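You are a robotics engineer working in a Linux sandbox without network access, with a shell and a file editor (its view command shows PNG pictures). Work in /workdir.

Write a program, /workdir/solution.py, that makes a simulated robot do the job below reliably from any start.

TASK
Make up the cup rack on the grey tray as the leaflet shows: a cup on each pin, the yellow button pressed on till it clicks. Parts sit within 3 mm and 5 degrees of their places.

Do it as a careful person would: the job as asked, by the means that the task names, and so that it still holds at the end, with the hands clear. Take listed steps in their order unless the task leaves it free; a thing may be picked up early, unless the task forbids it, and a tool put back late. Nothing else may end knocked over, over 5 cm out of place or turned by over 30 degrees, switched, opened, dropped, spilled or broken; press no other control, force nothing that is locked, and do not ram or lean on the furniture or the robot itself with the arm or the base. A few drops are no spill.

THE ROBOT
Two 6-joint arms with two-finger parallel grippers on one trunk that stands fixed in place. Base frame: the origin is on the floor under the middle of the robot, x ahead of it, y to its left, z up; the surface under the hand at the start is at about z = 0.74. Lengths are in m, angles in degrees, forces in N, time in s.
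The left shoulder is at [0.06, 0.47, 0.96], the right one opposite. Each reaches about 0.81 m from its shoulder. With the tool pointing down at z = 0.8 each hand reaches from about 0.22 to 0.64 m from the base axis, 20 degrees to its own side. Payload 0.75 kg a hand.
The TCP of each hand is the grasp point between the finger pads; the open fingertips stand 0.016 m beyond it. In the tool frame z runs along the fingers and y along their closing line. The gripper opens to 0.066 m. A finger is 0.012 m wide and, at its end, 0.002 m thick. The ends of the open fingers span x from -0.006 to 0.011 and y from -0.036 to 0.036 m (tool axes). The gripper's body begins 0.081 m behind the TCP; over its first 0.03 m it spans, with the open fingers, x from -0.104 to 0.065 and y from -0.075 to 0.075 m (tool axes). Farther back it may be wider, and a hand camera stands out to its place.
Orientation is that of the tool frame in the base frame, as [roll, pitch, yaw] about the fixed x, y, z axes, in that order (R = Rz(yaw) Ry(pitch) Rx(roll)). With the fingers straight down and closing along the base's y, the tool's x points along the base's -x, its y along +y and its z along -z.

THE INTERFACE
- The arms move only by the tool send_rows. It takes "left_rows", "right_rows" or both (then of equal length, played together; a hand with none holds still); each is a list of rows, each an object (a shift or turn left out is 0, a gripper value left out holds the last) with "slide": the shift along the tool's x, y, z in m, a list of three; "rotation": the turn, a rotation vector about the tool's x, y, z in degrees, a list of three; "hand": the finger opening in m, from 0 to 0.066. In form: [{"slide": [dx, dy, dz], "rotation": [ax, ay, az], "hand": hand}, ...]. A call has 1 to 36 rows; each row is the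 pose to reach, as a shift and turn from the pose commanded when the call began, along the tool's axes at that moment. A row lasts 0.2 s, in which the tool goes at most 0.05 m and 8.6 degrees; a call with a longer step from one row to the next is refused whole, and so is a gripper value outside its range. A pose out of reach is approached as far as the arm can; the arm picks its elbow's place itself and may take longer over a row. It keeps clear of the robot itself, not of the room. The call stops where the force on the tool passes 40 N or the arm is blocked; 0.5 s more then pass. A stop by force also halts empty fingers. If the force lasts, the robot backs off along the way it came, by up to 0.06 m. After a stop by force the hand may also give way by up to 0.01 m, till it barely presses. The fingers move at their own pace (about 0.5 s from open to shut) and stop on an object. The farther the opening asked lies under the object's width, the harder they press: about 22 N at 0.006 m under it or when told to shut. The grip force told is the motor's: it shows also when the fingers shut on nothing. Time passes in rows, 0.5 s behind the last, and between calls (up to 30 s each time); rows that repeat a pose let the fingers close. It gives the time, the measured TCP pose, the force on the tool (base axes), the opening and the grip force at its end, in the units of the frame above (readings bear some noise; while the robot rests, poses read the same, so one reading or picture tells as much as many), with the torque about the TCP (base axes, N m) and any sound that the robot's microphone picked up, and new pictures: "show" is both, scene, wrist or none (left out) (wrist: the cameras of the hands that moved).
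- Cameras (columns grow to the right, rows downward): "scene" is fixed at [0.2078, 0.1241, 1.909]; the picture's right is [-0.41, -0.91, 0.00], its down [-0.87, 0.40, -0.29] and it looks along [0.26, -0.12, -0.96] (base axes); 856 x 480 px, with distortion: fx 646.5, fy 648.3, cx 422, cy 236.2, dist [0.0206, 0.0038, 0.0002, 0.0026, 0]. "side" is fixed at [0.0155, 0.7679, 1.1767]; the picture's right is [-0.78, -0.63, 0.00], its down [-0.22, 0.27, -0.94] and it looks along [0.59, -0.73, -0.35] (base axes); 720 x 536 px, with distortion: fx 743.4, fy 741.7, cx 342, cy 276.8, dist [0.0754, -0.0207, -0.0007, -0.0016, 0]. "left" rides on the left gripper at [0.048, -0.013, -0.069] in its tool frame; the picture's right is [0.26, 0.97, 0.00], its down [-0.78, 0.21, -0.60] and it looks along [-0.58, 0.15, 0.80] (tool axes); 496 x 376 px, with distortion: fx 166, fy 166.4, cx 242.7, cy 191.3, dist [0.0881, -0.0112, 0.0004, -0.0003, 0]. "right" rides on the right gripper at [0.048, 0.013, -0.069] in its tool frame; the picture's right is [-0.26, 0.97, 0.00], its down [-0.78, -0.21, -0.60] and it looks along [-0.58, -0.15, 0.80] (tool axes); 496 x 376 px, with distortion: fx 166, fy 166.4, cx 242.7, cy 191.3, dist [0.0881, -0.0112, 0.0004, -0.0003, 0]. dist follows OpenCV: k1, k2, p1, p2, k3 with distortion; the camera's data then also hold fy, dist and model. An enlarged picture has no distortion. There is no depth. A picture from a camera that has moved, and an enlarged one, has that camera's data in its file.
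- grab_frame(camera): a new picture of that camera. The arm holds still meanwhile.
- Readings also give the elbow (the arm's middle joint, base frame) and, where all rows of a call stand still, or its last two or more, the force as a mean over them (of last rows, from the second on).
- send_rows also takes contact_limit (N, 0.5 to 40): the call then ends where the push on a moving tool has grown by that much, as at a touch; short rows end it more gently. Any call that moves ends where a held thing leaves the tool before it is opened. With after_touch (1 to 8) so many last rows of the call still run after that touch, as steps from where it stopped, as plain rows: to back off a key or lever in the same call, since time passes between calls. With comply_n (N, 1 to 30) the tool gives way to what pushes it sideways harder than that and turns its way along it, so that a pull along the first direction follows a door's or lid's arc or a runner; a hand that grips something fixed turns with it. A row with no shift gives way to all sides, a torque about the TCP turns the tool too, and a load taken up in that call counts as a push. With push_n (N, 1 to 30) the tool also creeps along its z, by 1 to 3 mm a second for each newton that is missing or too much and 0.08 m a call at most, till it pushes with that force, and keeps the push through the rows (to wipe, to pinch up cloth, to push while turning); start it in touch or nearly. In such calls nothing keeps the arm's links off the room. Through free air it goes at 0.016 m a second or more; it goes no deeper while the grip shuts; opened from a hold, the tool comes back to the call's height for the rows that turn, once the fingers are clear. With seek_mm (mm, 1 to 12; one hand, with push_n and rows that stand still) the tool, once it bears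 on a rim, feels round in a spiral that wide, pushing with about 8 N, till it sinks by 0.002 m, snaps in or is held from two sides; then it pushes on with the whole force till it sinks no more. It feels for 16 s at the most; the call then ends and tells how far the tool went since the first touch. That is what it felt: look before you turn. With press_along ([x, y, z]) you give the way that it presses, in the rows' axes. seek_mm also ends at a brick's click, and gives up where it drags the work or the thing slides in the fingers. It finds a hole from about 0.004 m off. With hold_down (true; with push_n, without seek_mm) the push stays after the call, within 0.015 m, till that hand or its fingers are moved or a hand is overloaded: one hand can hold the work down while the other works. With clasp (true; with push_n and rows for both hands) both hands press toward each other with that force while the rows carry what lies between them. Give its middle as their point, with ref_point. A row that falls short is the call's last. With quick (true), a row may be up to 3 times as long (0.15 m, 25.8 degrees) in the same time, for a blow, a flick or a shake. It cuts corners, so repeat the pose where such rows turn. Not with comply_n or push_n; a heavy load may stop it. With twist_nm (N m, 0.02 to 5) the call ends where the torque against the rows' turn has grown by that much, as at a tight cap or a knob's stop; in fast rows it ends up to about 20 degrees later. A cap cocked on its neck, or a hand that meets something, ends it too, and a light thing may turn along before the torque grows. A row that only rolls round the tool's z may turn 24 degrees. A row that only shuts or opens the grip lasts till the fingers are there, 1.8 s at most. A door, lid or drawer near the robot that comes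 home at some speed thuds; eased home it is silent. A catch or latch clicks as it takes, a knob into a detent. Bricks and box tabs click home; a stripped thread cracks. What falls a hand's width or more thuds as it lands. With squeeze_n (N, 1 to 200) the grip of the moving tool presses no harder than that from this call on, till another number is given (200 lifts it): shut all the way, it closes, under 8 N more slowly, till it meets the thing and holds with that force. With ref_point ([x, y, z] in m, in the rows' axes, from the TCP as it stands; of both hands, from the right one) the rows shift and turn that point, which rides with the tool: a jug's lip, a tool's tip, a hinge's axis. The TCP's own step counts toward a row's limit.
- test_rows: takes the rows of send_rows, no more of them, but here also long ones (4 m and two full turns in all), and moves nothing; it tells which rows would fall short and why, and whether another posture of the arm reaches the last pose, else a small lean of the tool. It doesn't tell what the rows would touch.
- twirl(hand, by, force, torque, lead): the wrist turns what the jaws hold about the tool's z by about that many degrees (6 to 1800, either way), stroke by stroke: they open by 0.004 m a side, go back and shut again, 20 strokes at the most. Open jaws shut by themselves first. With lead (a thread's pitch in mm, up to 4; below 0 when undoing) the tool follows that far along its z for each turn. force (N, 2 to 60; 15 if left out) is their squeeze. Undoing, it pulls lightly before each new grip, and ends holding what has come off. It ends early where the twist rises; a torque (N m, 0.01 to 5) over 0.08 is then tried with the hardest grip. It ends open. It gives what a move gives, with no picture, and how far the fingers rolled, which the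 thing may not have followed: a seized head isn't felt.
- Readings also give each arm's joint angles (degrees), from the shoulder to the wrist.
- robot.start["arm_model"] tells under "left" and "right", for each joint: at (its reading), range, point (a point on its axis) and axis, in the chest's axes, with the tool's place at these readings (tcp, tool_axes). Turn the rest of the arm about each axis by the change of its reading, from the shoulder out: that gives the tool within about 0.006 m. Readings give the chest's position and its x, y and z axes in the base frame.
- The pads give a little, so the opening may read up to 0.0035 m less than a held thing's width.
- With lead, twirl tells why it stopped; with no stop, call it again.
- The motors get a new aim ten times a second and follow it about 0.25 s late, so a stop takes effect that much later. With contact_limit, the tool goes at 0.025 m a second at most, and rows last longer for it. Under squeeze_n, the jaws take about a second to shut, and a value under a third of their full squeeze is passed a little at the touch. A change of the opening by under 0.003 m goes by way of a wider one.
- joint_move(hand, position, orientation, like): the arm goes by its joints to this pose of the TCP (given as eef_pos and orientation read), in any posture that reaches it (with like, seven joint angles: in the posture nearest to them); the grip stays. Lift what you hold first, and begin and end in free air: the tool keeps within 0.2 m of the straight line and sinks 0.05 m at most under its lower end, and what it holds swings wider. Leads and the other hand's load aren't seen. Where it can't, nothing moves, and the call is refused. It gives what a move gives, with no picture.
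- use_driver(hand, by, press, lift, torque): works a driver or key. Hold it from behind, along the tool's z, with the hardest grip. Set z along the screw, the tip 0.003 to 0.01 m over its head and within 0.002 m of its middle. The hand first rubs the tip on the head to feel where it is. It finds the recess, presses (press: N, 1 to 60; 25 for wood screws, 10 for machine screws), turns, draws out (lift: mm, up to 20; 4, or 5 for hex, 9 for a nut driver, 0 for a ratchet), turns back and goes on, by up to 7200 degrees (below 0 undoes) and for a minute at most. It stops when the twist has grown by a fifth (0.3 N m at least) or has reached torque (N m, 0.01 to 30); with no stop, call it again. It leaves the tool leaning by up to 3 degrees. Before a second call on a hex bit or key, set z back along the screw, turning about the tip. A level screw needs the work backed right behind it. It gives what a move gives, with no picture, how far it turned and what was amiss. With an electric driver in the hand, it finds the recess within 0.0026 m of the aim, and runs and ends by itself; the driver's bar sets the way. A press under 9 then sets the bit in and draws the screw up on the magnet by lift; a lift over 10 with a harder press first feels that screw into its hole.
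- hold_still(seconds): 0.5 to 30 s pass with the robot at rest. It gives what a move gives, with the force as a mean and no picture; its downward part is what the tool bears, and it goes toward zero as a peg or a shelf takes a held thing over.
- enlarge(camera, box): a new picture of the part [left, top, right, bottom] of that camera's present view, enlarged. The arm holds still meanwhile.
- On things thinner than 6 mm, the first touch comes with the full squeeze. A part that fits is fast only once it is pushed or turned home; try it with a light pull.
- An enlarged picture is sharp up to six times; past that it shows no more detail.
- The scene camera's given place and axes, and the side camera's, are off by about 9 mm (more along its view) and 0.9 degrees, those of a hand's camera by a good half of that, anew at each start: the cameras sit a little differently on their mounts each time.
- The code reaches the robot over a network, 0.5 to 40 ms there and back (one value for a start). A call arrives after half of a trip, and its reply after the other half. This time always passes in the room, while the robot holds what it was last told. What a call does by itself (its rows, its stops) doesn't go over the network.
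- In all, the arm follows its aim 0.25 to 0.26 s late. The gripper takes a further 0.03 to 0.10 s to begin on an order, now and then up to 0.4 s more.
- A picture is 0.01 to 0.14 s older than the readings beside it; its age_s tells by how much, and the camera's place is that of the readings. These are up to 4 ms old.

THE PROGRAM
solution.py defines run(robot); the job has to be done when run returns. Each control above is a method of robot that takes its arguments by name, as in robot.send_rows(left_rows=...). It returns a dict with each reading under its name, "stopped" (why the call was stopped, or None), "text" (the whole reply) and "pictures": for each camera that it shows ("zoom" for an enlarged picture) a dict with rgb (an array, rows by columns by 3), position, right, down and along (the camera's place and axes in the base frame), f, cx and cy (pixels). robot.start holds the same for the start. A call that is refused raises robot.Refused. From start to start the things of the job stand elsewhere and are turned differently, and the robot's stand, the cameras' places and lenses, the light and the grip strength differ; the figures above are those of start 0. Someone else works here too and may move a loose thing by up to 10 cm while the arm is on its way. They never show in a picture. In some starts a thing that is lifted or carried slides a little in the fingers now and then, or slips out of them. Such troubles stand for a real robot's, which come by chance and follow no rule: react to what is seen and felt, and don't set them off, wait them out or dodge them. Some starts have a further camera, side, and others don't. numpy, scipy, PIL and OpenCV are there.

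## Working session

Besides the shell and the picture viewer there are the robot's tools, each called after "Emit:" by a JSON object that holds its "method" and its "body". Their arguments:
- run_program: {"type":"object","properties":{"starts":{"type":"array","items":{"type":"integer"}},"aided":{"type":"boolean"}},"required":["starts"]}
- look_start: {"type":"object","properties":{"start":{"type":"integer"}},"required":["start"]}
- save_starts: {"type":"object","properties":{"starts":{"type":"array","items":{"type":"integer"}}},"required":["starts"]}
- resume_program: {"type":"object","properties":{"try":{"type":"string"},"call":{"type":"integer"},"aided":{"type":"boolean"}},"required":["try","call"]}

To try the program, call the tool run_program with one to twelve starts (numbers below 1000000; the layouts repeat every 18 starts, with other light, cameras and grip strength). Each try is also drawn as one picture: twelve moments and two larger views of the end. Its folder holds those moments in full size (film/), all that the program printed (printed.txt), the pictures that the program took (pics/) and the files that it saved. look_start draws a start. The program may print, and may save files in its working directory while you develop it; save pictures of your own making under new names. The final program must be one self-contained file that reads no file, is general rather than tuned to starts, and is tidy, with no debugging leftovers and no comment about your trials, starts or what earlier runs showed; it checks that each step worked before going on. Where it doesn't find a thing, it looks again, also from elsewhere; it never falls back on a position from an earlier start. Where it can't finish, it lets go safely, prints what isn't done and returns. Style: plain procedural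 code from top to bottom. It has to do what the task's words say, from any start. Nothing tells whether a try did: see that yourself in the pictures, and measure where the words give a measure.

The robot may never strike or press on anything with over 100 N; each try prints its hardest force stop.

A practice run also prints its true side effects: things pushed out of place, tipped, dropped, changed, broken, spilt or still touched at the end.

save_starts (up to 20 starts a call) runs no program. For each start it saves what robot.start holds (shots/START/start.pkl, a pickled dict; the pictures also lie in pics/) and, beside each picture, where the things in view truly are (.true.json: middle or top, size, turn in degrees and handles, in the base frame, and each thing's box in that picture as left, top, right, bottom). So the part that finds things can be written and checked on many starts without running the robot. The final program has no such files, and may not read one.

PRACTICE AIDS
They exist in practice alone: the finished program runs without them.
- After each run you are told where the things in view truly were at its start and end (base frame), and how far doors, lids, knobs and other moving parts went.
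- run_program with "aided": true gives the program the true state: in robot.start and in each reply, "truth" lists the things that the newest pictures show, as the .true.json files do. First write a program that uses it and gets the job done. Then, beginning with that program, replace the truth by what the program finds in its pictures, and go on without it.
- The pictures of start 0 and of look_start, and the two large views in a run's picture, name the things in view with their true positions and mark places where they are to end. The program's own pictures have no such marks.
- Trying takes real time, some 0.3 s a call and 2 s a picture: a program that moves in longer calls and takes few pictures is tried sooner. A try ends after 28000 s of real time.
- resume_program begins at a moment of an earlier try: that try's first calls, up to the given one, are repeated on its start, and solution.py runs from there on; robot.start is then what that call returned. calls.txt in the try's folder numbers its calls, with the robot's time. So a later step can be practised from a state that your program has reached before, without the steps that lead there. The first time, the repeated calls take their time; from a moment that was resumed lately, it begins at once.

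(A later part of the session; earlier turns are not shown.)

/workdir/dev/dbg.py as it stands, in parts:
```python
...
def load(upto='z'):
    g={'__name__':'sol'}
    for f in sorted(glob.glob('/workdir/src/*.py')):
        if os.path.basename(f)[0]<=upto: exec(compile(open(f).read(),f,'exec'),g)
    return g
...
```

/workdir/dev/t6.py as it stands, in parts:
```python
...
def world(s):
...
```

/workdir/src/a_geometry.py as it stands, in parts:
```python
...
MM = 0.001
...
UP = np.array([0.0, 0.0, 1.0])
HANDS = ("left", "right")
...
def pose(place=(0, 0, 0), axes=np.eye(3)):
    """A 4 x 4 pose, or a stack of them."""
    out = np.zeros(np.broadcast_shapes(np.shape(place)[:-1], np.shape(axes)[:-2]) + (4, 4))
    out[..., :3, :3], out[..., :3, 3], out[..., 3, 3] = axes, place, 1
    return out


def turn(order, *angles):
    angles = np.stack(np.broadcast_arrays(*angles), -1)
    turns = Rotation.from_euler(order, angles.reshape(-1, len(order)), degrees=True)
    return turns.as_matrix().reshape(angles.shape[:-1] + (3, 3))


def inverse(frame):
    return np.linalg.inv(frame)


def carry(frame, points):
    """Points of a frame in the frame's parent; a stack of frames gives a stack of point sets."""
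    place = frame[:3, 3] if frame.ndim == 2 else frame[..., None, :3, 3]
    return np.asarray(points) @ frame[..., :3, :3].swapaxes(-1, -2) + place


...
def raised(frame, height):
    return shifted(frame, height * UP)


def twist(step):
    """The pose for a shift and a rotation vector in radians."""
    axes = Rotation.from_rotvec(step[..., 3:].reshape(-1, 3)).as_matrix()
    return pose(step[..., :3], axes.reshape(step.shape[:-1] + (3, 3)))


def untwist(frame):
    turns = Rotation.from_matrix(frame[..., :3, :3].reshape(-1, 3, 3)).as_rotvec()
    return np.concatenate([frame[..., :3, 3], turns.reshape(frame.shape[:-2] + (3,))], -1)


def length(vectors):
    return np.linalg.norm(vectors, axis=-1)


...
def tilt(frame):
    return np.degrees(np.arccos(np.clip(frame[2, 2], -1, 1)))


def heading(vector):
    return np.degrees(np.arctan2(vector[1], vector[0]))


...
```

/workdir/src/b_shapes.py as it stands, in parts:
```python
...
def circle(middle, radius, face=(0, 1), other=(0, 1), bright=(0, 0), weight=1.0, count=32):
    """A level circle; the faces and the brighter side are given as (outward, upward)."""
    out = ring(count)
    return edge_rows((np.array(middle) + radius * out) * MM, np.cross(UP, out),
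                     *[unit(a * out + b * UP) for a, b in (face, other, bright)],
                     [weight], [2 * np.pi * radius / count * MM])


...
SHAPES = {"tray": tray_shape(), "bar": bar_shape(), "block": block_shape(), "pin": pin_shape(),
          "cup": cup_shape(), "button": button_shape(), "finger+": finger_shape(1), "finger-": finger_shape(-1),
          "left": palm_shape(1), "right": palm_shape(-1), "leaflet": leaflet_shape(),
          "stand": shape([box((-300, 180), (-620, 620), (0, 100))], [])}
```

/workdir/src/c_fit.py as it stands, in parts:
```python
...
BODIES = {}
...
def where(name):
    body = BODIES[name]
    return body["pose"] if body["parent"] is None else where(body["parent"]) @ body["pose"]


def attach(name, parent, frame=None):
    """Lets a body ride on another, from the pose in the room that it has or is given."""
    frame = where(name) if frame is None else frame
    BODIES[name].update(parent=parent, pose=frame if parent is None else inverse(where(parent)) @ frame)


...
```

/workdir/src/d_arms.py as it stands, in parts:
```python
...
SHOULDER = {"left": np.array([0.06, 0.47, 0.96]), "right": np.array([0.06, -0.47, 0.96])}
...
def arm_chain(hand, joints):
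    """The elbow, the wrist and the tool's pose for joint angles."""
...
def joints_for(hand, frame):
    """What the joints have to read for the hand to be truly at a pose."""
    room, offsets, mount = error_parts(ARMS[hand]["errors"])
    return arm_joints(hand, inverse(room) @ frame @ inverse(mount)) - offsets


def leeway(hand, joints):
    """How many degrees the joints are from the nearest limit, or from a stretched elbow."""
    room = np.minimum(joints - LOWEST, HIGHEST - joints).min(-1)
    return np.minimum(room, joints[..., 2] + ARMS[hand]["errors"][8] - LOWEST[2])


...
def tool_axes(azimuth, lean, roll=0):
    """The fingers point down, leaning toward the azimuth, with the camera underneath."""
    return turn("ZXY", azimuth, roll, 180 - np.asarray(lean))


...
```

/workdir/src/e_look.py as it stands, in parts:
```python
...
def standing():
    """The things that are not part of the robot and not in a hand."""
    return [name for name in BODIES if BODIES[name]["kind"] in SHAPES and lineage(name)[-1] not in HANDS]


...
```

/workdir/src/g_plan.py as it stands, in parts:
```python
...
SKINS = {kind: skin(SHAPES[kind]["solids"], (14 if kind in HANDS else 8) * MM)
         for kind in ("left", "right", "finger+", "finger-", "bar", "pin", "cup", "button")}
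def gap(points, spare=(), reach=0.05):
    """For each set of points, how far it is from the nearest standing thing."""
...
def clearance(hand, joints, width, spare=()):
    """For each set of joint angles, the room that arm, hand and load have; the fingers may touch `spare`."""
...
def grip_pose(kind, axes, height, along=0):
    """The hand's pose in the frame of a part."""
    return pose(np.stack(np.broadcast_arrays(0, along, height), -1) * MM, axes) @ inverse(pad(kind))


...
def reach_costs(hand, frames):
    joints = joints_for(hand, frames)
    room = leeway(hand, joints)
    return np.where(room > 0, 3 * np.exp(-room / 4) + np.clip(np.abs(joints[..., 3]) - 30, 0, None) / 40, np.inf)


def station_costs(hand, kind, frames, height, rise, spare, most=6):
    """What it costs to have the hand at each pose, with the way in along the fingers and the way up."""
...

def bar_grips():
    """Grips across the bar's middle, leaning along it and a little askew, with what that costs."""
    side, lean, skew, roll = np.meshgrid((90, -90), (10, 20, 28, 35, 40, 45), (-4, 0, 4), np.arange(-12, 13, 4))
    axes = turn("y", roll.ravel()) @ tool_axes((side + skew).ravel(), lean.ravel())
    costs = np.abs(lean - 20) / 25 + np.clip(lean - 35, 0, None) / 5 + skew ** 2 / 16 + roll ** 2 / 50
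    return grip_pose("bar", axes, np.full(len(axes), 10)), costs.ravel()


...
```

View /workdir/start0/pics/000_scene.png

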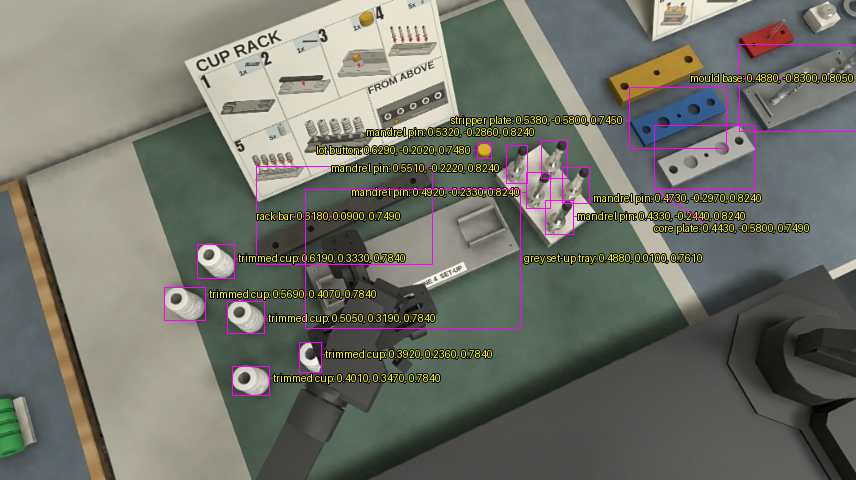

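```bash
cd /workdir/dev && cat > t12.py <<'EOF'
from t6 import *
def moment(hand,j,w=6.5):
    e,wr,T=arm_chain(hand,j); S=SHOULDER[hand]; out=turn('z',j[...,0])[...,0]
    r=lambda p:((p-S)*out).sum(-1)
    ua=S+(turn('ZY',j[...,0],j[...,1])@np.array([.0207,0,.2265]))
    return 9.81*(.7926*r(ua)+.322*r(e+(wr-e)*.352)+.415*r(e+(wr-e)*.838)+.115*r(wr+.047*T[...,:3,2])+.69*r(wr+.11*T[...,:3,2]))+w*r(T[...,:3,3]+.015*T[...,:3,2])
if __name__=='__main__':
  world(0)
  for j in ([-12,63,44,-26,65,88],[-13,61,44,-25,67,87],[21,66,44,36,46,-77],[-15,67,41,-33,56,75]): print(j,moment('left',np.array(j,float)))
  for s in (4,5):
    F=pickle.load(open(f'/workdir/runs/0{12 if s==4 else 15}_start{s}/end.pkl','rb'))[2]
    for f in F:
        if f[6]=='bar': print(s,f[1][0].round(0),'->',f[3].round(0),'%.1f %.1f'%(moment(f[0],f[1][0]),moment(f[0],f[3])),f[10])
  for s in range(18):
    world(s); G=raised(where('tray'),.02); gr,c=bar_grips(); o=''
    for h in HANDS:
        for nm,P in (('pick',where('bar')),('seat',raised(G,.03))):
            j=joints_for(h,P@gr); m=np.where(leeway(h,j)>0,moment(h,j),99); k=m.argmin()
            o+=' | %s %s %.1f j3 %.0f'%(h[0],nm,m[k],j[k,2])
    print(s,'tray',where('tray')[:2,3],'%.0f'%heading(where('tray')[:3,0]),'bar',where('bar')[:2,3]*1e3,'%.0f'%heading(where('bar')[:3,0]),o)
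EOF
python3 t12.py
```

```text
[-12, 63, 44, -26, 65, 88] 13.80447240624395
[-13, 61, 44, -25, 67, 87] 13.758997004497093
[21, 66, 44, 36, 46, -77] 14.458227266252049
[-15, 67, 41, -33, 56, 75] 14.256867985471828
4 [ 60.  50.  71.  18.  48. -58.] -> [ 60.  46.  70.  17.  52. -56.] 12.6 12.5 [1.3, 1.2, -12.8]
4 [ 60.  46.  70.  17.  52. -56.] -> [ 40.  52.  53.  17.  64. -60.] 12.5 13.3 [-14.2, -10.5, -4.6]
4 [ 40.  52.  53.  17.  64. -60.] -> [ 40.  53.  53.  16.  64. -60.] 13.3 13.3 [-14.6, -12.6, -3.8]
4 [ 40.  53.  53.  16.  64. -60.] -> [ 40.  54.  52.  17.  63. -60.] 13.3 13.4 [-6.6, -4.6, -3.4]
4 [ 40.  54.  52.  17.  63. -60.] -> [ 40.  54.  54.  16.  64. -60.] 13.4 13.3 [0.2, 1.0, -2.2]
4 [ 40.  54.  54.  16.  64. -60.] -> [ 40.  54.  52.  17.  64. -59.] 13.3 13.4 [-5.0, -4.4, -4.1]
4 [ 40.  54.  52.  17.  64. -59.] -> [ 40.  54.  53.  16.  64. -60.] 13.4 13.3 [0.5, 2.3, -1.9]
4 [ 40.  54.  53.  16.  64. -60.] -> [ 40.  54.  52.  17.  64. -60.] 13.3 13.4 [-14.9, -12.1, -3.7]
4 [ 40.  54.  52.  17.  64. -60.] -> [ 40.  55.  54.  16.  62. -61.] 13.4 13.3 [2.7, 1.0, -1.4]
4 [ 40.  55.  54.  16.  62. -61.] -> [ 40.  56.  54.  17.  60. -61.] 13.3 13.4 [-14.9, -10.6, -2.0]
4 [ 40.  56.  54.  17.  60. -61.] -> [ 40.  56.  54.  17.  60. -61.] 13.4 13.4 [7.6, 7.9, 2.7]
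5 [-20.  61.  52. -28.  62.  82.] -> [-20.  58.  51. -27.  65.  80.] 13.5 13.5 [15.4, -4.8, -11.8]
5 [-20.  58.  51. -27.  65.  80.] -> [-40.  54.  52. -24.  59.  62.] 13.5 13.6 [-9.0, 9.4, -3.3]
5 [-40.  54.  52. -24.  59.  62.] -> [-40.  55.  52. -23.  59.  62.] 13.6 13.6 [-15.0, 12.2, -2.4]
5 [-40.  55.  52. -23.  59.  62.] -> [-40.  55.  53. -24.  58.  63.] 13.6 13.6 [0.9, -0.5, -2.1]
5 [-40.  55.  53. -24.  58.  63.] -> [-40.  56.  52. -23.  58.  63.] 13.6 13.6 [-13.9, 13.2, -3.6]
5 [-40.  56.  52. -23.  58.  63.] -> [-40.  55.  53. -24.  58.  63.] 13.6 13.6 [17.2, -14.3, -11.9]
5 [-40.  55.  53. -24.  58.  63.] -> [-40.  55.  52. -23.  59.  62.] 13.6 13.6 [3.8, -1.8, -12.0]
5 [-40.  55.  52. -23.  59.  62.] -> [-40.  55.  52. -24.  58.  62.] 13.6 13.6 [10.1, -7.1, -10.2]
5 [-40.  55.  52. -24.  58.  62.] -> [-40.  57.  53. -24.  56.  64.] 13.6 13.6 [-9.6, 9.1, -2.4]
5 [-40.  57.  53. -24.  56.  64.] -> [-40.  58.  53. -25.  55.  65.] 13.6 13.6 [-14.5, 13.6, 1.5]
5 [-40.  58.  53. -25.  55.  65.] -> [-40.  58.  53. -25.  55.  65.] 13.6 13.6 [-9.9, 9.6, 2.3]
0 tray [0.49 0.01] 0 bar [618.  90.] 2  | l pick 14.1 j3 54 | l seat 12.7 j3 82 | r pick 99.0 j3 11 | r seat 13.1 j3 77
1 tray [ 0.49 -0.14] 0 bar [ 628. -213.] -6  | l pick 99.0 j3 11 | l seat 99.0 j3 11 | r pick 13.1 j3 71 | r seat 10.9 j3 102
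2 tray [0.49 0.21] 0 bar [640. 188.] -4  | l pick 13.8 j3 53 | l seat 10.1 j3 108 | r pick 99.0 j3 11 | r seat 99.0 j3 11
3 tray [ 0.49 -0.09] 0 bar [ 657. -103.] -1  | l pick 99.0 j3 11 | l seat 14.4 j3 54 | r pick 99.0 j3 11 | r seat 11.5 j3 95
4 tray [ 0.49 -0.04] 0 bar [305.  52.] 13  | l pick 9.6 j3 122 | l seat 13.6 j3 70 | r pick 11.7 j3 98 | r seat 12.3 j3 87
5 tray [0.49 0.01] 0 bar [625.  72.] -2  | l pick 99.0 j3 11 | l seat 12.7 j3 82 | r pick 99.0 j3 11 | r seat 13.1 j3 77
6 tray [ 0.54 -0.09] 0 bar [ 668. -135.] -6  | l pick 99.0 j3 11 | l seat 99.0 j3 11 | r pick 99.0 j3 11 | r seat 12.5 j3 82
7 tray [ 0.49 -0.09] 0 bar [618. -90.] -9  | l pick 99.0 j3 11 | l seat 14.4 j3 54 | r pick 14.0 j3 60 | r seat 11.5 j3 95
8 tray [0.49 0.01] 0 bar [641. 253.] 0  | l pick 13.3 j3 63 | l seat 12.7 j3 82 | r pick 99.0 j3 11 | r seat 13.1 j3 77
9 tray [0.49 0.01] 0 bar [621.  71.] -9  | l pick 99.0 j3 11 | l seat 12.7 j3 82 | r pick 99.0 j3 11 | r seat 13.1 j3 77
10 tray [ 0.49 -0.09] 0 bar [ 633. -147.] -8  | l pick 99.0 j3 11 | l seat 14.4 j3 54 | r pick 13.7 j3 63 | r seat 11.5 j3 95
11 tray [ 0.49 -0.09] 0 bar [648. -87.] 3  | l pick 99.0 j3 11 | l seat 14.4 j3 54 | r pick 99.0 j3 11 | r seat 11.5 j3 95
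12 tray [0.49 0.01] 0 bar [657. 232.] -4  | l pick 13.9 j3 48 | l seat 12.7 j3 82 | r pick 99.0 j3 11 | r seat 13.1 j3 77
13 tray [ 0.49 -0.09] 0 bar [ 645. -120.] 4  | l pick 99.0 j3 11 | l seat 14.4 j3 54 | r pick 99.0 j3 11 | r seat 11.5 j3 95
14 tray [0.49 0.11] 0 bar [638. 184.] 2  | l pick 13.6 j3 60 | l seat 11.3 j3 98 | r pick 99.0 j3 11 | r seat 14.8 j3 46
15 tray [ 0.49 -0.09] 0 bar [631. -83.] -2  | l pick 99.0 j3 11 | l seat 14.4 j3 54 | r pick 99.0 j3 11 | r seat 11.5 j3 95
16 tray [ 0.49 -0.14] 0 bar [614. -84.] 2  | l pick 99.0 j3 11 | l seat 99.0 j3 11 | r pick 14.2 j3 50 | r seat 10.9 j3 102
17 tray [0.54 0.16] 0 bar [695. 190.] 5  | l pick 99.0 j3 11 | l seat 11.6 j3 91 | r pick 99.0 j3 11 | r seat 99.0 j3 11
```

```bash
cd /workdir && cat runs/013_start8/printed.txt | cut -c1-230 | head -50; echo; cat runs/014_start8/printed.txt | cut -c1-230 | head -40
```

```text
d -0.5 -0.5 1 OK  q [63.22 43.63] mv [-0.12  0.19 -0.03] aim-q [-0.95 -0.13  0.35] tau [0.17 2.05 1.76 0.39 0.81 0.12] F [-4.   1.9 -2.2] z774
d -0.5 -0.5 1 OK  q [63.28 43.41] mv [ 0.05 -0.21  0.95] aim-q [-1.5  -0.42  0.31] tau [0.12 3.36 2.18 0.43 0.56 0.09] F [-2.8  1.3 -4.8] z774
d -0.5 -0.5 1 OK  q [63.33 43.14] mv [ 0.05 -0.28  1.14] aim-q [-2.05 -0.64  0.08] tau [0.42 5.5  3.91 0.77 1.27 0.01] F [-6.1  2.9 -7.2] z774
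d -0.5 -0.1 1 OK  q [63.18 43.21] mv [-0.15  0.07  0.61] aim-q [-2.4  -0.81  0.02] tau [-0.52  6.95  4.62  0.77  1.29  0.06] F [-6.3  1.4 -9.7] z775
d -0.5 -0.1 1 OK  q [63.12 42.3 ] mv [-0.06 -0.91  1.17] aim-q [-2.85 -0.01 -0.6 ] tau [-0.49  6.49  4.4   0.73  1.34  0.06] F [-6.3  1.5 -8.9] z780
d -0.5 -0.1 1 OK  q [63.07 42.38] mv [-0.05  0.07  0.3 ] aim-q [-3.3  -0.18 -0.36] tau [ 0.3   6.37  1.77  0.62 -1.57  0.06] F [  8.3  -2.4 -13.2] z780
d -0.5 -0.1 1 OK  q [62.9  41.89] mv [-0.18 -0.49  0.98] aim-q [-3.62  0.21 -0.78] tau [ 0.72  6.96  3.04  0.97 -0.53  0.06] F [  3.    0.2 -12.5] z784
d -0.5 -0.1 1 OK  q [62.57 42.2 ] mv [-0.33  0.32  0.12] aim-q [-3.8  -0.2  -0.36] tau [ 1.21  6.36  1.44  0.86 -2.01  0.06] F [ 10.4  -1.6 -13.7] z786
d -0.5 -0.1 1 OK  q [62.59 42.07] mv [ 0.02 -0.13  0.46] aim-q [-4.31 -0.18 -0.27] tau [ 2.41  5.8  -1.86  0.78 -5.46  0.09] F [ 27.7  -5.7 -17.9] z786
d -0.5 -0.1 1 OK  q [62.55 42.06] mv [-0.04 -0.01  0.74] aim-q [-4.77 -0.27 -0.47] tau [ 1.24  7.89  0.89  0.92 -3.5   0.07] F [ 17.8  -4.2 -18.5] z786
d -0.5 -0.1 1 OK  q [62.52 41.78] mv [-0.03 -0.29  0.65] aim-q [-5.24 -0.08 -0.57] tau [ 1.87  8.2   0.19  1.04 -4.54  0.08] F [ 22.8  -4.9 -20.5] z788
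d 0 -0.5 1 OK  q [62.41 41.19] mv [-0.11 -0.58  0.47] aim-q [-5.13  0.01 -0.58] tau [ 1.71  8.12  0.78  1.04 -3.84  0.11] F [ 19.4  -3.9 -19.2] z792
d 0 -0.5 1 OK  q [62.39 41.04] mv [-0.01 -0.15  0.31] aim-q [-5.12 -0.34 -0.42] tau [ 2.04  8.5   0.62  1.15 -4.29  0.07] F [ 21.6  -4.2 -20.4] z793
d 0 -0.5 1 OK  q [62.44 40.07] mv [ 0.05 -0.97  0.69] aim-q [-5.16  0.13 -0.66] tau [ 1.7   7.75 -0.36  0.91 -5.01  0.11] F [ 25.5  -6.1 -20. ] z798
d -0.5 0 1 OK  q [62.35 40.2 ] mv [-0.09  0.13  0.29] aim-q [-5.58  0.   -0.49] tau [ 2.59  7.15 -0.76  1.08 -5.19  0.09] F [ 26.   -4.8 -19.2] z798
d -0.5 0 1 STOP row 1  q [62.44 40.05] mv [ 0.09 -0.15  0.57] aim-q [0. 0. 0.] tau [-0.74  2.97  2.35  0.14  0.99 -0.09] F [-5.2  0.4 -3.6] z797
d -0.5 0 1 OK  q [62.57 40.21] mv [0.12 0.16 0.38] aim-q [-0.62 -0.16  0.08] tau [ 0.7   1.85 -0.84  0.14 -2.14 -0.04] F [10.2 -2.6 -6.1] z795
d 0.5 0 1 OK  q [62.54 40.49] mv [-0.03  0.28 -0.34] aim-q [-0.1  -0.45 -0.04] tau [ 0.23  2.58  1.79  0.34  0.61 -0.07] F [-2.3  1.2 -3.4] z794
d 0.5 0 1 OK  q [62.7  40.32] mv [ 0.15 -0.17 -0.38] aim-q [ 0.25 -0.28 -0.12] tau [-0.19  1.98  1.46  0.09  0.58 -0.15] F [-2.2  0.3 -2.4] z793
d 0.5 0 1 OK  q [63.63 40.43] mv [ 0.93  0.1  -0.25] aim-q [-0.18 -0.38 -0.33] tau [-1.44  4.64  5.41  0.39  3.68 -0.13] F [-17.5   3.7  -2.2] z783
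d 0.5 0 1 OK  q [63.92 40.36] mv [ 0.29 -0.07 -0.59] aim-q [ 0.02 -0.31 -0.19] tau [-1.04  3.09  2.74  0.21  1.47 -0.1 ] F [-6.6  0.5 -2.9] z780
d 0.5 0 1 OK  q [64.15 40.62] mv [ 0.23  0.26 -0.69] aim-q [ 0.29 -0.57  0.04] tau [-0.45  2.45  2.67  0.22  1.71 -0.1 ] F [-8.   2.  -1.4] z776
d 0 0.5 1 OK  q [64.32 40.43] mv [ 0.17 -0.19 -0.3 ] aim-q [ 0.12  0.12 -0.12] tau [ 0.11  0.95  0.27  0.04 -0.22 -0.07] F [ 1.5 -0.4 -1.9] z776
d 0 0.5 1 OK  q [64.22 40.82] mv [-0.11  0.39 -0.43] aim-q [ 0.23  0.23 -0.14] tau [ 0.4  -0.71 -0.29  0.14  0.06 -0.08] F [0.  0.6 1.4] z775
d 0 0.5 1 OK  q [64.25 41.04] mv [ 0.03  0.22 -0.34] aim-q [ 0.2   0.51 -0.25] tau [ 0.86 -3.12 -3.34 -0.02 -2.08  0.03] F [10.4 -2.2  2. ] z774
d 0 0.5 1 OK  q [64.16 41.27] mv [-0.09  0.23 -0.33] aim-q [ 0.29  0.78 -0.38] tau [ 0.74 -4.73 -4.78 -0.33 -2.84  0.  ] F [13.7 -3.7  3.5] z774
d 0 0.5 1 OK  q [64.   41.59] mv [-0.16  0.32 -0.25] aim-q [ 0.45  0.96 -0.58] tau [ 1.38 -4.84 -4.15 -0.09 -2.06 -0.02] F [10.2 -1.3  5. ] z774
d -0.5 0 1 OK  q [63.98 41.61] mv [-0.02  0.02  0.01] aim-q [-0.04  0.94 -0.13] tau [ 1.28 -3.29 -3.93  0.01 -2.78  0.05] F [12.6 -2.4  1.2] z774
d -0.5 0 1 OK  q [63.94 41.68] mv [-0.04  0.07 -0.02] aim-q [-0.49  0.87  0.35] tau [ 1.06 -1.11 -3.46  0.04 -3.52  0.05] F [15.7 -4.  -3.7] z774
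d -0.5 0 1 OK  q [63.77 41.95] mv [-0.16  0.27  0.37] aim-q [-0.83  0.6   0.43] tau [ 0.28  1.42 -1.9   0.13 -3.05  0.1 ] F [14.1 -4.6 -7.3] z774
d -0.5 0 1 OK  q [63.58 42.33] mv [-0.19  0.38  0.25] aim-q [-1.14  0.22  0.64] tau [ 1.86  0.75 -3.49  0.09 -4.54  0.06] F [21.2 -4.5 -8.5] z774
d -0.5 0 1 OK  q [63.54 42.3 ] mv [-0.05 -0.03  0.8 ] aim-q [-1.59  0.25  0.29] tau [ 1.47  1.69 -2.93  0.02 -4.4   0.09] F [20.6 -4.9 -9.9] z774
d -1 -2 2 OK  q [63.16 41.44] mv [-0.38 -0.86  2.87] aim-q [-2.21 -0.89  0.17] tau [ 0.26  7.2   3.2   0.89 -0.53  0.07] F [  2.   -0.2 -13. ] z782
d -2 -0.2 8 OK  q [61.02 41.08] mv [-2.14 -0.36  1.85] aim-q [-2.07 -0.74  0.33] tau [ 1.82  4.46 -0.41  0.72 -3.21  0.05] F [ 15.3  -2.3 -11.8] z806
d -2 -0.2 4 OK  q [58.83 40.75] mv [-2.19 -0.33  1.9 ] aim-q [-1.88 -0.6   0.45] tau [ 1.73  2.7  -2.85  0.32 -5.05  0.1 ] F [ 24.2  -5.6 -10.3] z830
d -2 -0.2 2 OK  q [56.68 41.09] mv [-2.15  0.34  1.9 ] aim-q [-1.73 -1.14  0.58] tau [ 1.28  4.82 -0.25  0.62 -3.25  0.1 ] F [ 15.7  -3.3 -11.4] z850
d 2.5 1 3 OK  q [57.51 41.19] mv [ 0.83  0.11 -2.57] aim-q [-0.07 -0.24 -0.07] tau [-0.27  2.52  1.45  0.22  0.24 -0.1 ] F [-0.4 -0.4 -3.9] z841
d 0.5 3 6 OK  q [57.57 44.61] mv [ 0.06  3.41 -3.52] aim-q [ 0.38 -0.66  0.24] tau [-0.01  1.69  0.46  0.13 -0.4  -0.12] F [ 2.7 -1.1 -3.2] z823
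d 0.5 3 3 OK  q [58.35 47.02] mv [ 0.78  2.41 -2.93] aim-q [ 0.09 -0.07 -0.03] tau [ 0.39  1.57  0.48  0.21 -0.32 -0.12] F [ 2.1 -0.2 -3. ] z803
d -3 3 12 OK  q [57.61 49.82] mv [-0.74  2.8  -0.06] aim-q [-2.16  0.13  0.03] tau [ 1.79  3.08 -2.92  0.36 -4.66 -0.05] F [ 23.1  -5.2 -11.9] z796
d -3 3 6 OK  q [54.42 53.09] mv [-3.19  3.28 -0.09] aim-q [-1.97 -0.15  0.12] tau [ 1.34  3.55 -2.36  0.33 -4.19 -0.08] F [ 20.6  -5.2 -11.6] z811
d -3 3 3 OK  q [51.2  56.49] mv [-3.22  3.39 -0.24] aim-q [-1.75 -0.54  0.36] tau [ 1.61  3.54 -2.47  0.35 -4.15 -0.08] F [ 20.7  -4.7 -11.1] z826

fast [(-6, -2, 2)] STOP row 3  q [62.7 43.4] aim-q [0. 0. 0.] F [3.3, -1.6, -2.6] z4
   settled [ 0.1 -0.  -0.2 -0.2  1.3 -0.6] z1 [-5.7, 1.9, 9.7]
mid [(-6, -2, 4)] OK  q [62.9 42.9] aim-q [-4.5 -1.4  0.4] F [28.3, -6.3, -24.2] z5
   settled [ 0.1 -0.1 -0.3  0.4  1.2 -1.1] z1 [-7.8, 2.6, 5.0]
slow [(-6, -2, 12)] OK  q [59.8 42.9] aim-q [-1.9 -1.6  0.5] F [4.0, -0.5, -13.0] z37
   settled [ 0.1 -0.1 -0.1 -0.3 -0.2  0.5] z2 [-15.2, 3.9, 4.5]
drag [(-2, 2, 2), (-4, 4, 2), (-7, 2, 3)] OK  q [61.3 46. ] aim-q [-4.2 -1.3  0.5] F [23.7, -4.4, -22.1] z7
   settled [-0.1  0.2 -0.7 -0.  -0.   0. ] z2 [-12.9, 3.8, 2.5]
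elbowfirst [(-1, -3, 2), (-6, -3, 3)] STOP row 6  q [63.7 40.5] aim-q [0. 0. 0.] F [-2.0, 0.1, -2.1] z9
   settled [ 0.   0.4 -0.9 -0.4  1.3 -0.4] z2 [3.8, 0.2, 7.8]
fastpure [(-6, 1, 2)] STOP row 3  q [62.4 44.8] aim-q [0. 0. 0.] F [-11.4, 2.5, -0.6] z1
   settled [ 0.  -0.3  0.2  0.1  0.7 -0.4] z1 [-11.1, 3.2, 9.3]
dither [(-3, -1, 1), (-2, -2, 1), (-4.5, -1, 1), (-3.5, -2.5, 1), (-6, -1.5, 1)] STOP row 6  q [63.  43.1] aim-q [0. 0. 0.] F [-11.0, 2.2, -1.4] z3
   settled [ 0.1  0.1 -0.5  0.1  1.1 -0.8] z1 [-6.3, 2.0, 9.0]
fast [(-6, -2, 2)] STOP row 3  q [63.1 43.1] aim-q [0. 0. 0.] F [3.1, -0.3, -2.7] z1
   settled [ 0.2 -0.1 -0.1 -0.1  1.2 -0.8] z1 [1.2, 0.9, 9.6]
mid [(-6, -2, 4)] OK  q [62.8 42.6] aim-q [-4.4 -1.2  0.3] F [27.4, -4.6, -22.3] z6
   settled [ 0.2  0.1 -1.   1.   3.9 -2. ] z3 [-0.8, -0.4, -2.7]
slow [(-6, -2, 12)] OK  q [59.7 41.2] aim-q [-2.3 -1.   0.1] F [5.1, -1.2, -12.3] z45
   settled [ 0.1 -0.  -0.3 -0.1  0.4  0.1] z2 [-18.2, 5.8, 6.9]
drag [(-2, 2, 2), (-4, 4, 2), (-7, 2, 3)] OK  q [61.3 45.6] aim-q [-4.1 -0.6 -0.2] F [19.4, -4.3, -19.8] z8
   settled [-0.1  0.1 -0.5 -0.1  0.4  0. ] z2 [-20.2, 5.3, 4.7]
elbowfirst [(-1, -3, 2), (-6, -3, 3)] STOP row 6  q [63.9 39.5] aim-q [0. 0. 0.] F [-1.0, -0.1, -2.6] z12
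   settled [-0.1  0.3 -0.9 -0.1  1.6 -1. ] z1 [-10.4, 2.3, 8.2]
fastpure [(-6, 1, 2)] STOP row 3  q [62.6 44.4] aim-q [0. 0. 0.] F [3.4, -1.1, -0.3] z1
   settled [ 0.   0.2 -0.6 -0.   1.3 -0.6] z1 [-20.2, 6.6, 13.5]
dither [(-3, -1, 1), (-2, -2, 1), (-4.5, -1, 1), (-3.5, -2.5, 1), (-6, -1.5, 1)] STOP row 6  q [63.5 42.3] aim-q [0. 0. 0.] F [2.9, -1.3, -1.8] z2
   settled [ 0.1  0.1 -0.4 -0.   1.5 -0.6] z1 [-12.3, 3.8, 10.4]
```

```bash
cd /workdir && python3 - <<'EOF'
import re
p='src/g_plan.py'; s=open(p).read()
i=s.index('def bar_grips():')
s=s[:i]+'''# The bar is near the limit of what a shoulder lifts at long reach. So the hand may close on it a
# little askew, and tips it onto its near edge, which brings the arm in, before it takes the weight.

SIDES, LEANS = (values.ravel() for values in np.meshgrid((90, -90), (10, 20, 28, 35, 40, 45)))
SKEWS, ROLLS = (values.ravel() for values in np.meshgrid((-4, 0, 4), np.arange(-12, 13, 4)))
TIPS = np.arange(-30, 31, 6)
BAR_HOLDS = grip_pose("bar", tool_axes(SIDES, LEANS), np.full(len(LEANS), 10))
BAR_GRIPS = pose(10 * MM * UP, turn("zy", SKEWS, ROLLS)) @ pose(-10 * MM * UP) @ BAR_HOLDS[:, None]
BAR_EDGES = np.sign(TIPS)[:, None] * (20 * MM, 0, 0)
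BAR_TIPS = pose(BAR_EDGES, turn("y", TIPS)) @ pose(-BAR_EDGES)
HOLD_COSTS = np.abs(LEANS - 20) / 25 + np.clip(LEANS - 35, 0, None) / 5
GRIP_COSTS = SKEWS ** 2 / 16 + ROLLS ** 2 / 50
TIP_COSTS = TIPS ** 2 / 900


def strain_costs(hand, frames):
    """What it costs to bear the bar at each pose, by its moment and the arm's about the shoulder."""
    elbow, wrist, tool = arm_chain(hand, joints_for(hand, frames))
    moment = sum(weight * length((point - SHOULDER[hand])[..., :2])
                 for weight, point in ((8.5, elbow), (7.9, wrist), (11, tool[..., :3, 3])))
    return reach_costs(hand, frames) + np.exp((moment - 13.1) / 0.35)


def rough_bar_costs(hand, origins, goal):
    """For each origin and hold, what carrying the bar would cost with nothing in the way."""
    origins = origins[..., None, None, :, :]
    return (HOLD_COSTS + strain_costs(hand, raised(goal, 0.035) @ BAR_HOLDS)
            + (GRIP_COSTS + reach_costs(hand, origins @ BAR_GRIPS)).min(-1)
            + (TIP_COSTS + strain_costs(hand, origins @ BAR_TIPS @ BAR_HOLDS[:, None])).min(-1))


def bar_station(hand, frame, grips, rise):
    before = dict(BODIES["bar"])
    attach("bar", None, frame)
    costs = station_costs(hand, "bar", frame @ grips, 10, rise, ["bar"], 8)
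    BODIES["bar"].update(before)
    return costs


def plan_bar(origin, goal):
    """The cheapest way for one hand to carry the bar from one pose to another."""
    best = {"cost": np.inf}
    options = [(cost, hand, k) for hand in HANDS for k, cost in enumerate(rough_bar_costs(hand, origin, goal))]
    for cost, hand, k in sorted(options)[:6]:
        if cost >= best["cost"]:
            break
        hold, tipped = BAR_HOLDS[k], origin @ BAR_TIPS @ BAR_HOLDS[k]
        room = clearance(hand, joints_for(hand, tipped), 0.04, ["bar"])
        tips = np.where(room > 3 * MM, TIP_COSTS + strain_costs(hand, tipped) + 6 * np.exp(-room / (5 * MM)), np.inf)
        grips = GRIP_COSTS + bar_station(hand, origin, BAR_GRIPS[k], 0)
        cost = (HOLD_COSTS[k] + tips.min() + grips.min() + strain_costs(hand, raised(goal, 0.035) @ hold)
                + bar_station(hand, goal, hold[None], 0.035)[0])
        if cost < best["cost"]:
            best = {"cost": cost, "hand": hand, "name": "bar", "height": 10, "turn": 0, "hold": hold,
                    "grip": BAR_GRIPS[k, grips.argmin()], "tip": BAR_TIPS[tips.argmin()]}
    return best


def plan_hook(origin, end):
    """The cheapest way to have the corners of the open fingertips in two of the bar's holes at both poses."""
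    side, lean, along = (values.ravel() for values in np.meshgrid((0, 180), (15, 22, 28, 34, 40), (-105, -35, 35, 105)))
    grips = pose(np.c_[0 * along, along, 0 * along + 14] * MM, tool_axes(side, lean)) @ pose((-8.3 * MM, 0, -16 * MM))
    plans = []
    for hand in HANDS:
        costs = np.abs(lean - 22) / 25 + np.abs(along) / 70 + sum(bar_station(hand, frame, grips, 0) for frame in (origin, end))
        plans.append({"cost": costs.min(), "hand": hand, "name": "bar", "height": 10, "grip": grips[costs.argmin()]})
    return min(plans, key=lambda plan: plan["cost"])


def plan_slide(goal, limit):
    """Where to slide the bar, and how, so that it can be taken to its goal for less than the limit."""
    origin = where("bar")
    x, y, yaw = (values.ravel() for values in np.meshgrid(np.arange(-0.12, 0.05, 0.008), np.arange(-0.15, 0.16, 0.025),
                                                         np.arange(-16, 17, 4)))
    steps = np.c_[x, y, np.zeros((len(x), 3)), np.radians(yaw)]
    ways = origin @ twist(np.linspace(0.25, 1, 4)[:, None, None] * steps)
    outline = SKINS["bar"][(np.abs(SKINS["bar"][:, 2] - 0.012) < 0.004)][::2]
    room = gap(carry(ways, outline), ["bar"])
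    free = (room.min(0) > min(gap(carry(origin, outline)[None], ["bar"])[0] - MM, 9 * MM)) & (room[-1] > 11 * MM)
    ends, toll = ways[-1, free], (8 * np.hypot(x, y) + np.abs(yaw) / 16 + 3 * np.exp(-room[-1] / 0.008))[free]
    rough = toll + np.min([rough_bar_costs(hand, ends, goal).min(-1) for hand in HANDS], 0)
    best = {"cost": limit}
    for k in np.argsort(rough)[:25]:
        cost = toll[k] + plan_bar(ends[k], goal)["cost"] if rough[k] < best["cost"] else np.inf
        if cost < best["cost"]:
            plan = plan_hook(origin, ends[k])
            if np.isfinite(plan["cost"]):
                best = dict(plan, cost=cost, end=ends[k])
    return best


'''
open(p,'w').write(s)
p='dev/t6.py'; s=open(p).read()
i=s.index("if __name__")
s=s[:i]+'''def mom(h,T):
    e,w,t=arm_chain(h,joints_for(h,T)); return sum(a*length((p-SHOULDER[h])[:2]) for a,p in((8.5,e),(7.9,w),(11,t[:3,3])))
if __name__=='__main__':
  for s in range(18):
    world(s); t=time.time(); G=raised(where('tray'),.02); p=plan_bar(where('bar'),G)
    def d(p,O):
        if 'grip' not in p: return 'none'
        z=p['grip'][:3,2]; y=p['grip'][:3,1]; h=p['hand']
        o='%s cost %.1f lean %.0f mis %.0f'%(h[0],p['cost'],np.degrees(np.arccos(-z[2])),np.degrees(np.arccos(min(1,abs(y[0])))))
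        if 'tip' in p: o+=' tip %.0f j3 %.0f M %.1f seat %.1f'%(tilt(p['tip']),joints_for(h,O@p['grip'])[2],mom(h,O@p['tip']@p['hold']),mom(h,raised(G,.035)@p['hold']))
        return o
    out=d(p,where('bar'))
    if p['cost']>6:
        q=plan_slide(G,p['cost']-1.5); out+=' | slide '+d(q,0)
        if 'end' in q: e=untwist(inverse(where('bar'))@q['end']); out+=' hook y %.0f by %s %.0f then '%(q['grip'][1,3]*1e3,(e[:2]*1e3).round(),np.degrees(e[5]))+d(plan_bar(q['end'],G),q['end'])
    print(s,out,'%.1fs'%(time.time()-t))
'''
open(p,'w').write(s)
EOF
cd dev && python3 t6.py
```

```text
0 l cost 27.7 lean 30 mis 12 tip 30 j3 39 M 13.9 seat 13.7 | slide l cost 11.5 lean 28 mis 90 hook y 35 by [ 0. 50.] 16 then l cost 9.9 lean 35 mis 4 tip 18 j3 59 M 13.4 seat 13.5 2.2s
1 r cost 3.7 lean 20 mis 4 tip 24 j3 46 M 13.0 seat 11.9 0.0s
2 l cost 8.9 lean 22 mis 9 tip 30 j3 37 M 13.3 seat 11.1 | slide l cost 2.8 lean 22 mis 90 hook y 35 by [-32. 100.] 0 then l cost 1.9 lean 20 mis 4 tip 12 j3 58 M 12.8 seat 11.1 3.0s
3 none | slide r cost 7.7 lean 34 mis 90 hook y -35 by [ -24. -100.] 4 then r cost 6.0 lean 21 mis 8 tip 24 j3 44 M 13.2 seat 12.6 2.8s
4 r cost 2.6 lean 28 mis 0 tip 6 j3 79 M 12.3 seat 13.2 0.0s
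5 none | slide l cost 9.9 lean 22 mis 90 hook y 105 by [-16. 125.] 8 then l cost 8.3 lean 35 mis 4 tip 12 j3 60 M 13.2 seat 13.5 2.7s
6 none | slide r cost 30.5 lean 28 mis 90 hook y -105 by [-16.  -0.] 0 then r cost 29.8 lean 38 mis 13 tip 30 j3 45 M 13.9 seat 13.3 1.3s
7 r cost 16.6 lean 35 mis 6 tip 30 j3 43 M 13.8 seat 12.3 | slide r cost 7.1 lean 22 mis 90 hook y -105 by [  0. -50.] -0 then r cost 6.2 lean 28 mis 4 tip 24 j3 49 M 13.3 seat 12.4 2.2s
8 l cost 9.3 lean 35 mis 4 tip 24 j3 46 M 13.0 seat 13.5 | slide l cost 6.9 lean 22 mis 90 hook y 35 by [-64. 150.] 0 then l cost 5.5 lean 35 mis 0 tip 0 j3 73 M 12.2 seat 13.5 2.6s
9 none | slide l cost 12.0 lean 28 mis 90 hook y 35 by [-24. 100.] 8 then l cost 10.5 lean 28 mis 4 tip 18 j3 47 M 13.3 seat 13.7 3.0s
10 r cost 11.6 lean 29 mis 8 tip 24 j3 44 M 13.7 seat 12.4 | slide r cost 3.3 lean 15 mis 90 hook y -105 by [   0. -100.] -0 then r cost 2.5 lean 20 mis 4 tip 18 j3 57 M 12.8 seat 12.6 3.1s
11 none | slide r cost 6.9 lean 34 mis 90 hook y -35 by [ -32. -100.] 0 then r cost 5.8 lean 21 mis 8 tip 24 j3 47 M 13.2 seat 12.6 3.4s
12 l cost 15.0 lean 30 mis 9 tip 30 j3 40 M 13.3 seat 13.7 | slide l cost 7.1 lean 22 mis 90 hook y 35 by [-64.  50.] 4 then l cost 6.0 lean 35 mis 0 tip 6 j3 65 M 12.6 seat 13.5 3.0s
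13 none | slide r cost 7.7 lean 34 mis 90 hook y -35 by [-48. -25.] -8 then r cost 6.0 lean 20 mis 4 tip 24 j3 46 M 13.1 seat 12.6 2.9s
14 l cost 8.8 lean 29 mis 8 tip 24 j3 45 M 13.5 seat 12.1 | slide l cost 2.7 lean 22 mis 90 hook y 35 by [-32. 150.] 0 then l cost 1.4 lean 20 mis 4 tip 6 j3 70 M 12.5 seat 12.3 2.4s
15 none | slide r cost 4.0 lean 15 mis 90 hook y -105 by [  -8. -150.] -0 then r cost 2.8 lean 20 mis 4 tip 18 j3 53 M 12.9 seat 12.6 2.5s
16 r cost 22.2 lean 31 mis 13 tip 30 j3 40 M 13.9 seat 11.8 | slide r cost 4.3 lean 28 mis 90 hook y -35 by [  -8. -125.] 0 then r cost 3.1 lean 20 mis 4 tip 18 j3 50 M 13.0 seat 11.9 2.8s
17 none | slide l cost 11.0 lean 28 mis 90 hook y 105 by [-48.  25.] -4 then l cost 10.1 lean 21 mis 8 tip 24 j3 40 M 13.4 seat 12.7 2.2s
```

```bash
cd /workdir/dev && cat > t13.py <<'EOF'
from t6 import *
def draw(s,im,o):
    f=lambda P:np.c_[o[0]+(0.75-P[:,1])*300,o[1]+(1.0-P[:,0])*300].astype(np.int32)
    for n in standing():
        for part in SHAPES[BODIES[n]['kind']]['solids']:
            cv2.polylines(im,[cv2.convexHull(f(carry(where(n),part['corners'])))],1,{'bar':(0,0,0),'button':(0,160,220),'cup':(200,0,0),'pin':(0,0,200)}.get(BODIES[n]['kind'],(120,120,120)),1)
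    for h in HANDS: cv2.circle(im,tuple(map(int,f(SHOULDER[h][None])[0])),4,(0,0,0),-1)
    cv2.putText(im,str(s),(o[0]+5,o[1]+20),0,.6,(0,0,0),2)
im=np.full((5*300,4*430,3),255,'u1')
for s in range(18): world(s); del BODIES['stand']; draw(s,im,(s%4*430,s//4*300))
cv2.imwrite('a.png',im)
EOF
python3 t13.py
```

```text
(no output)
```

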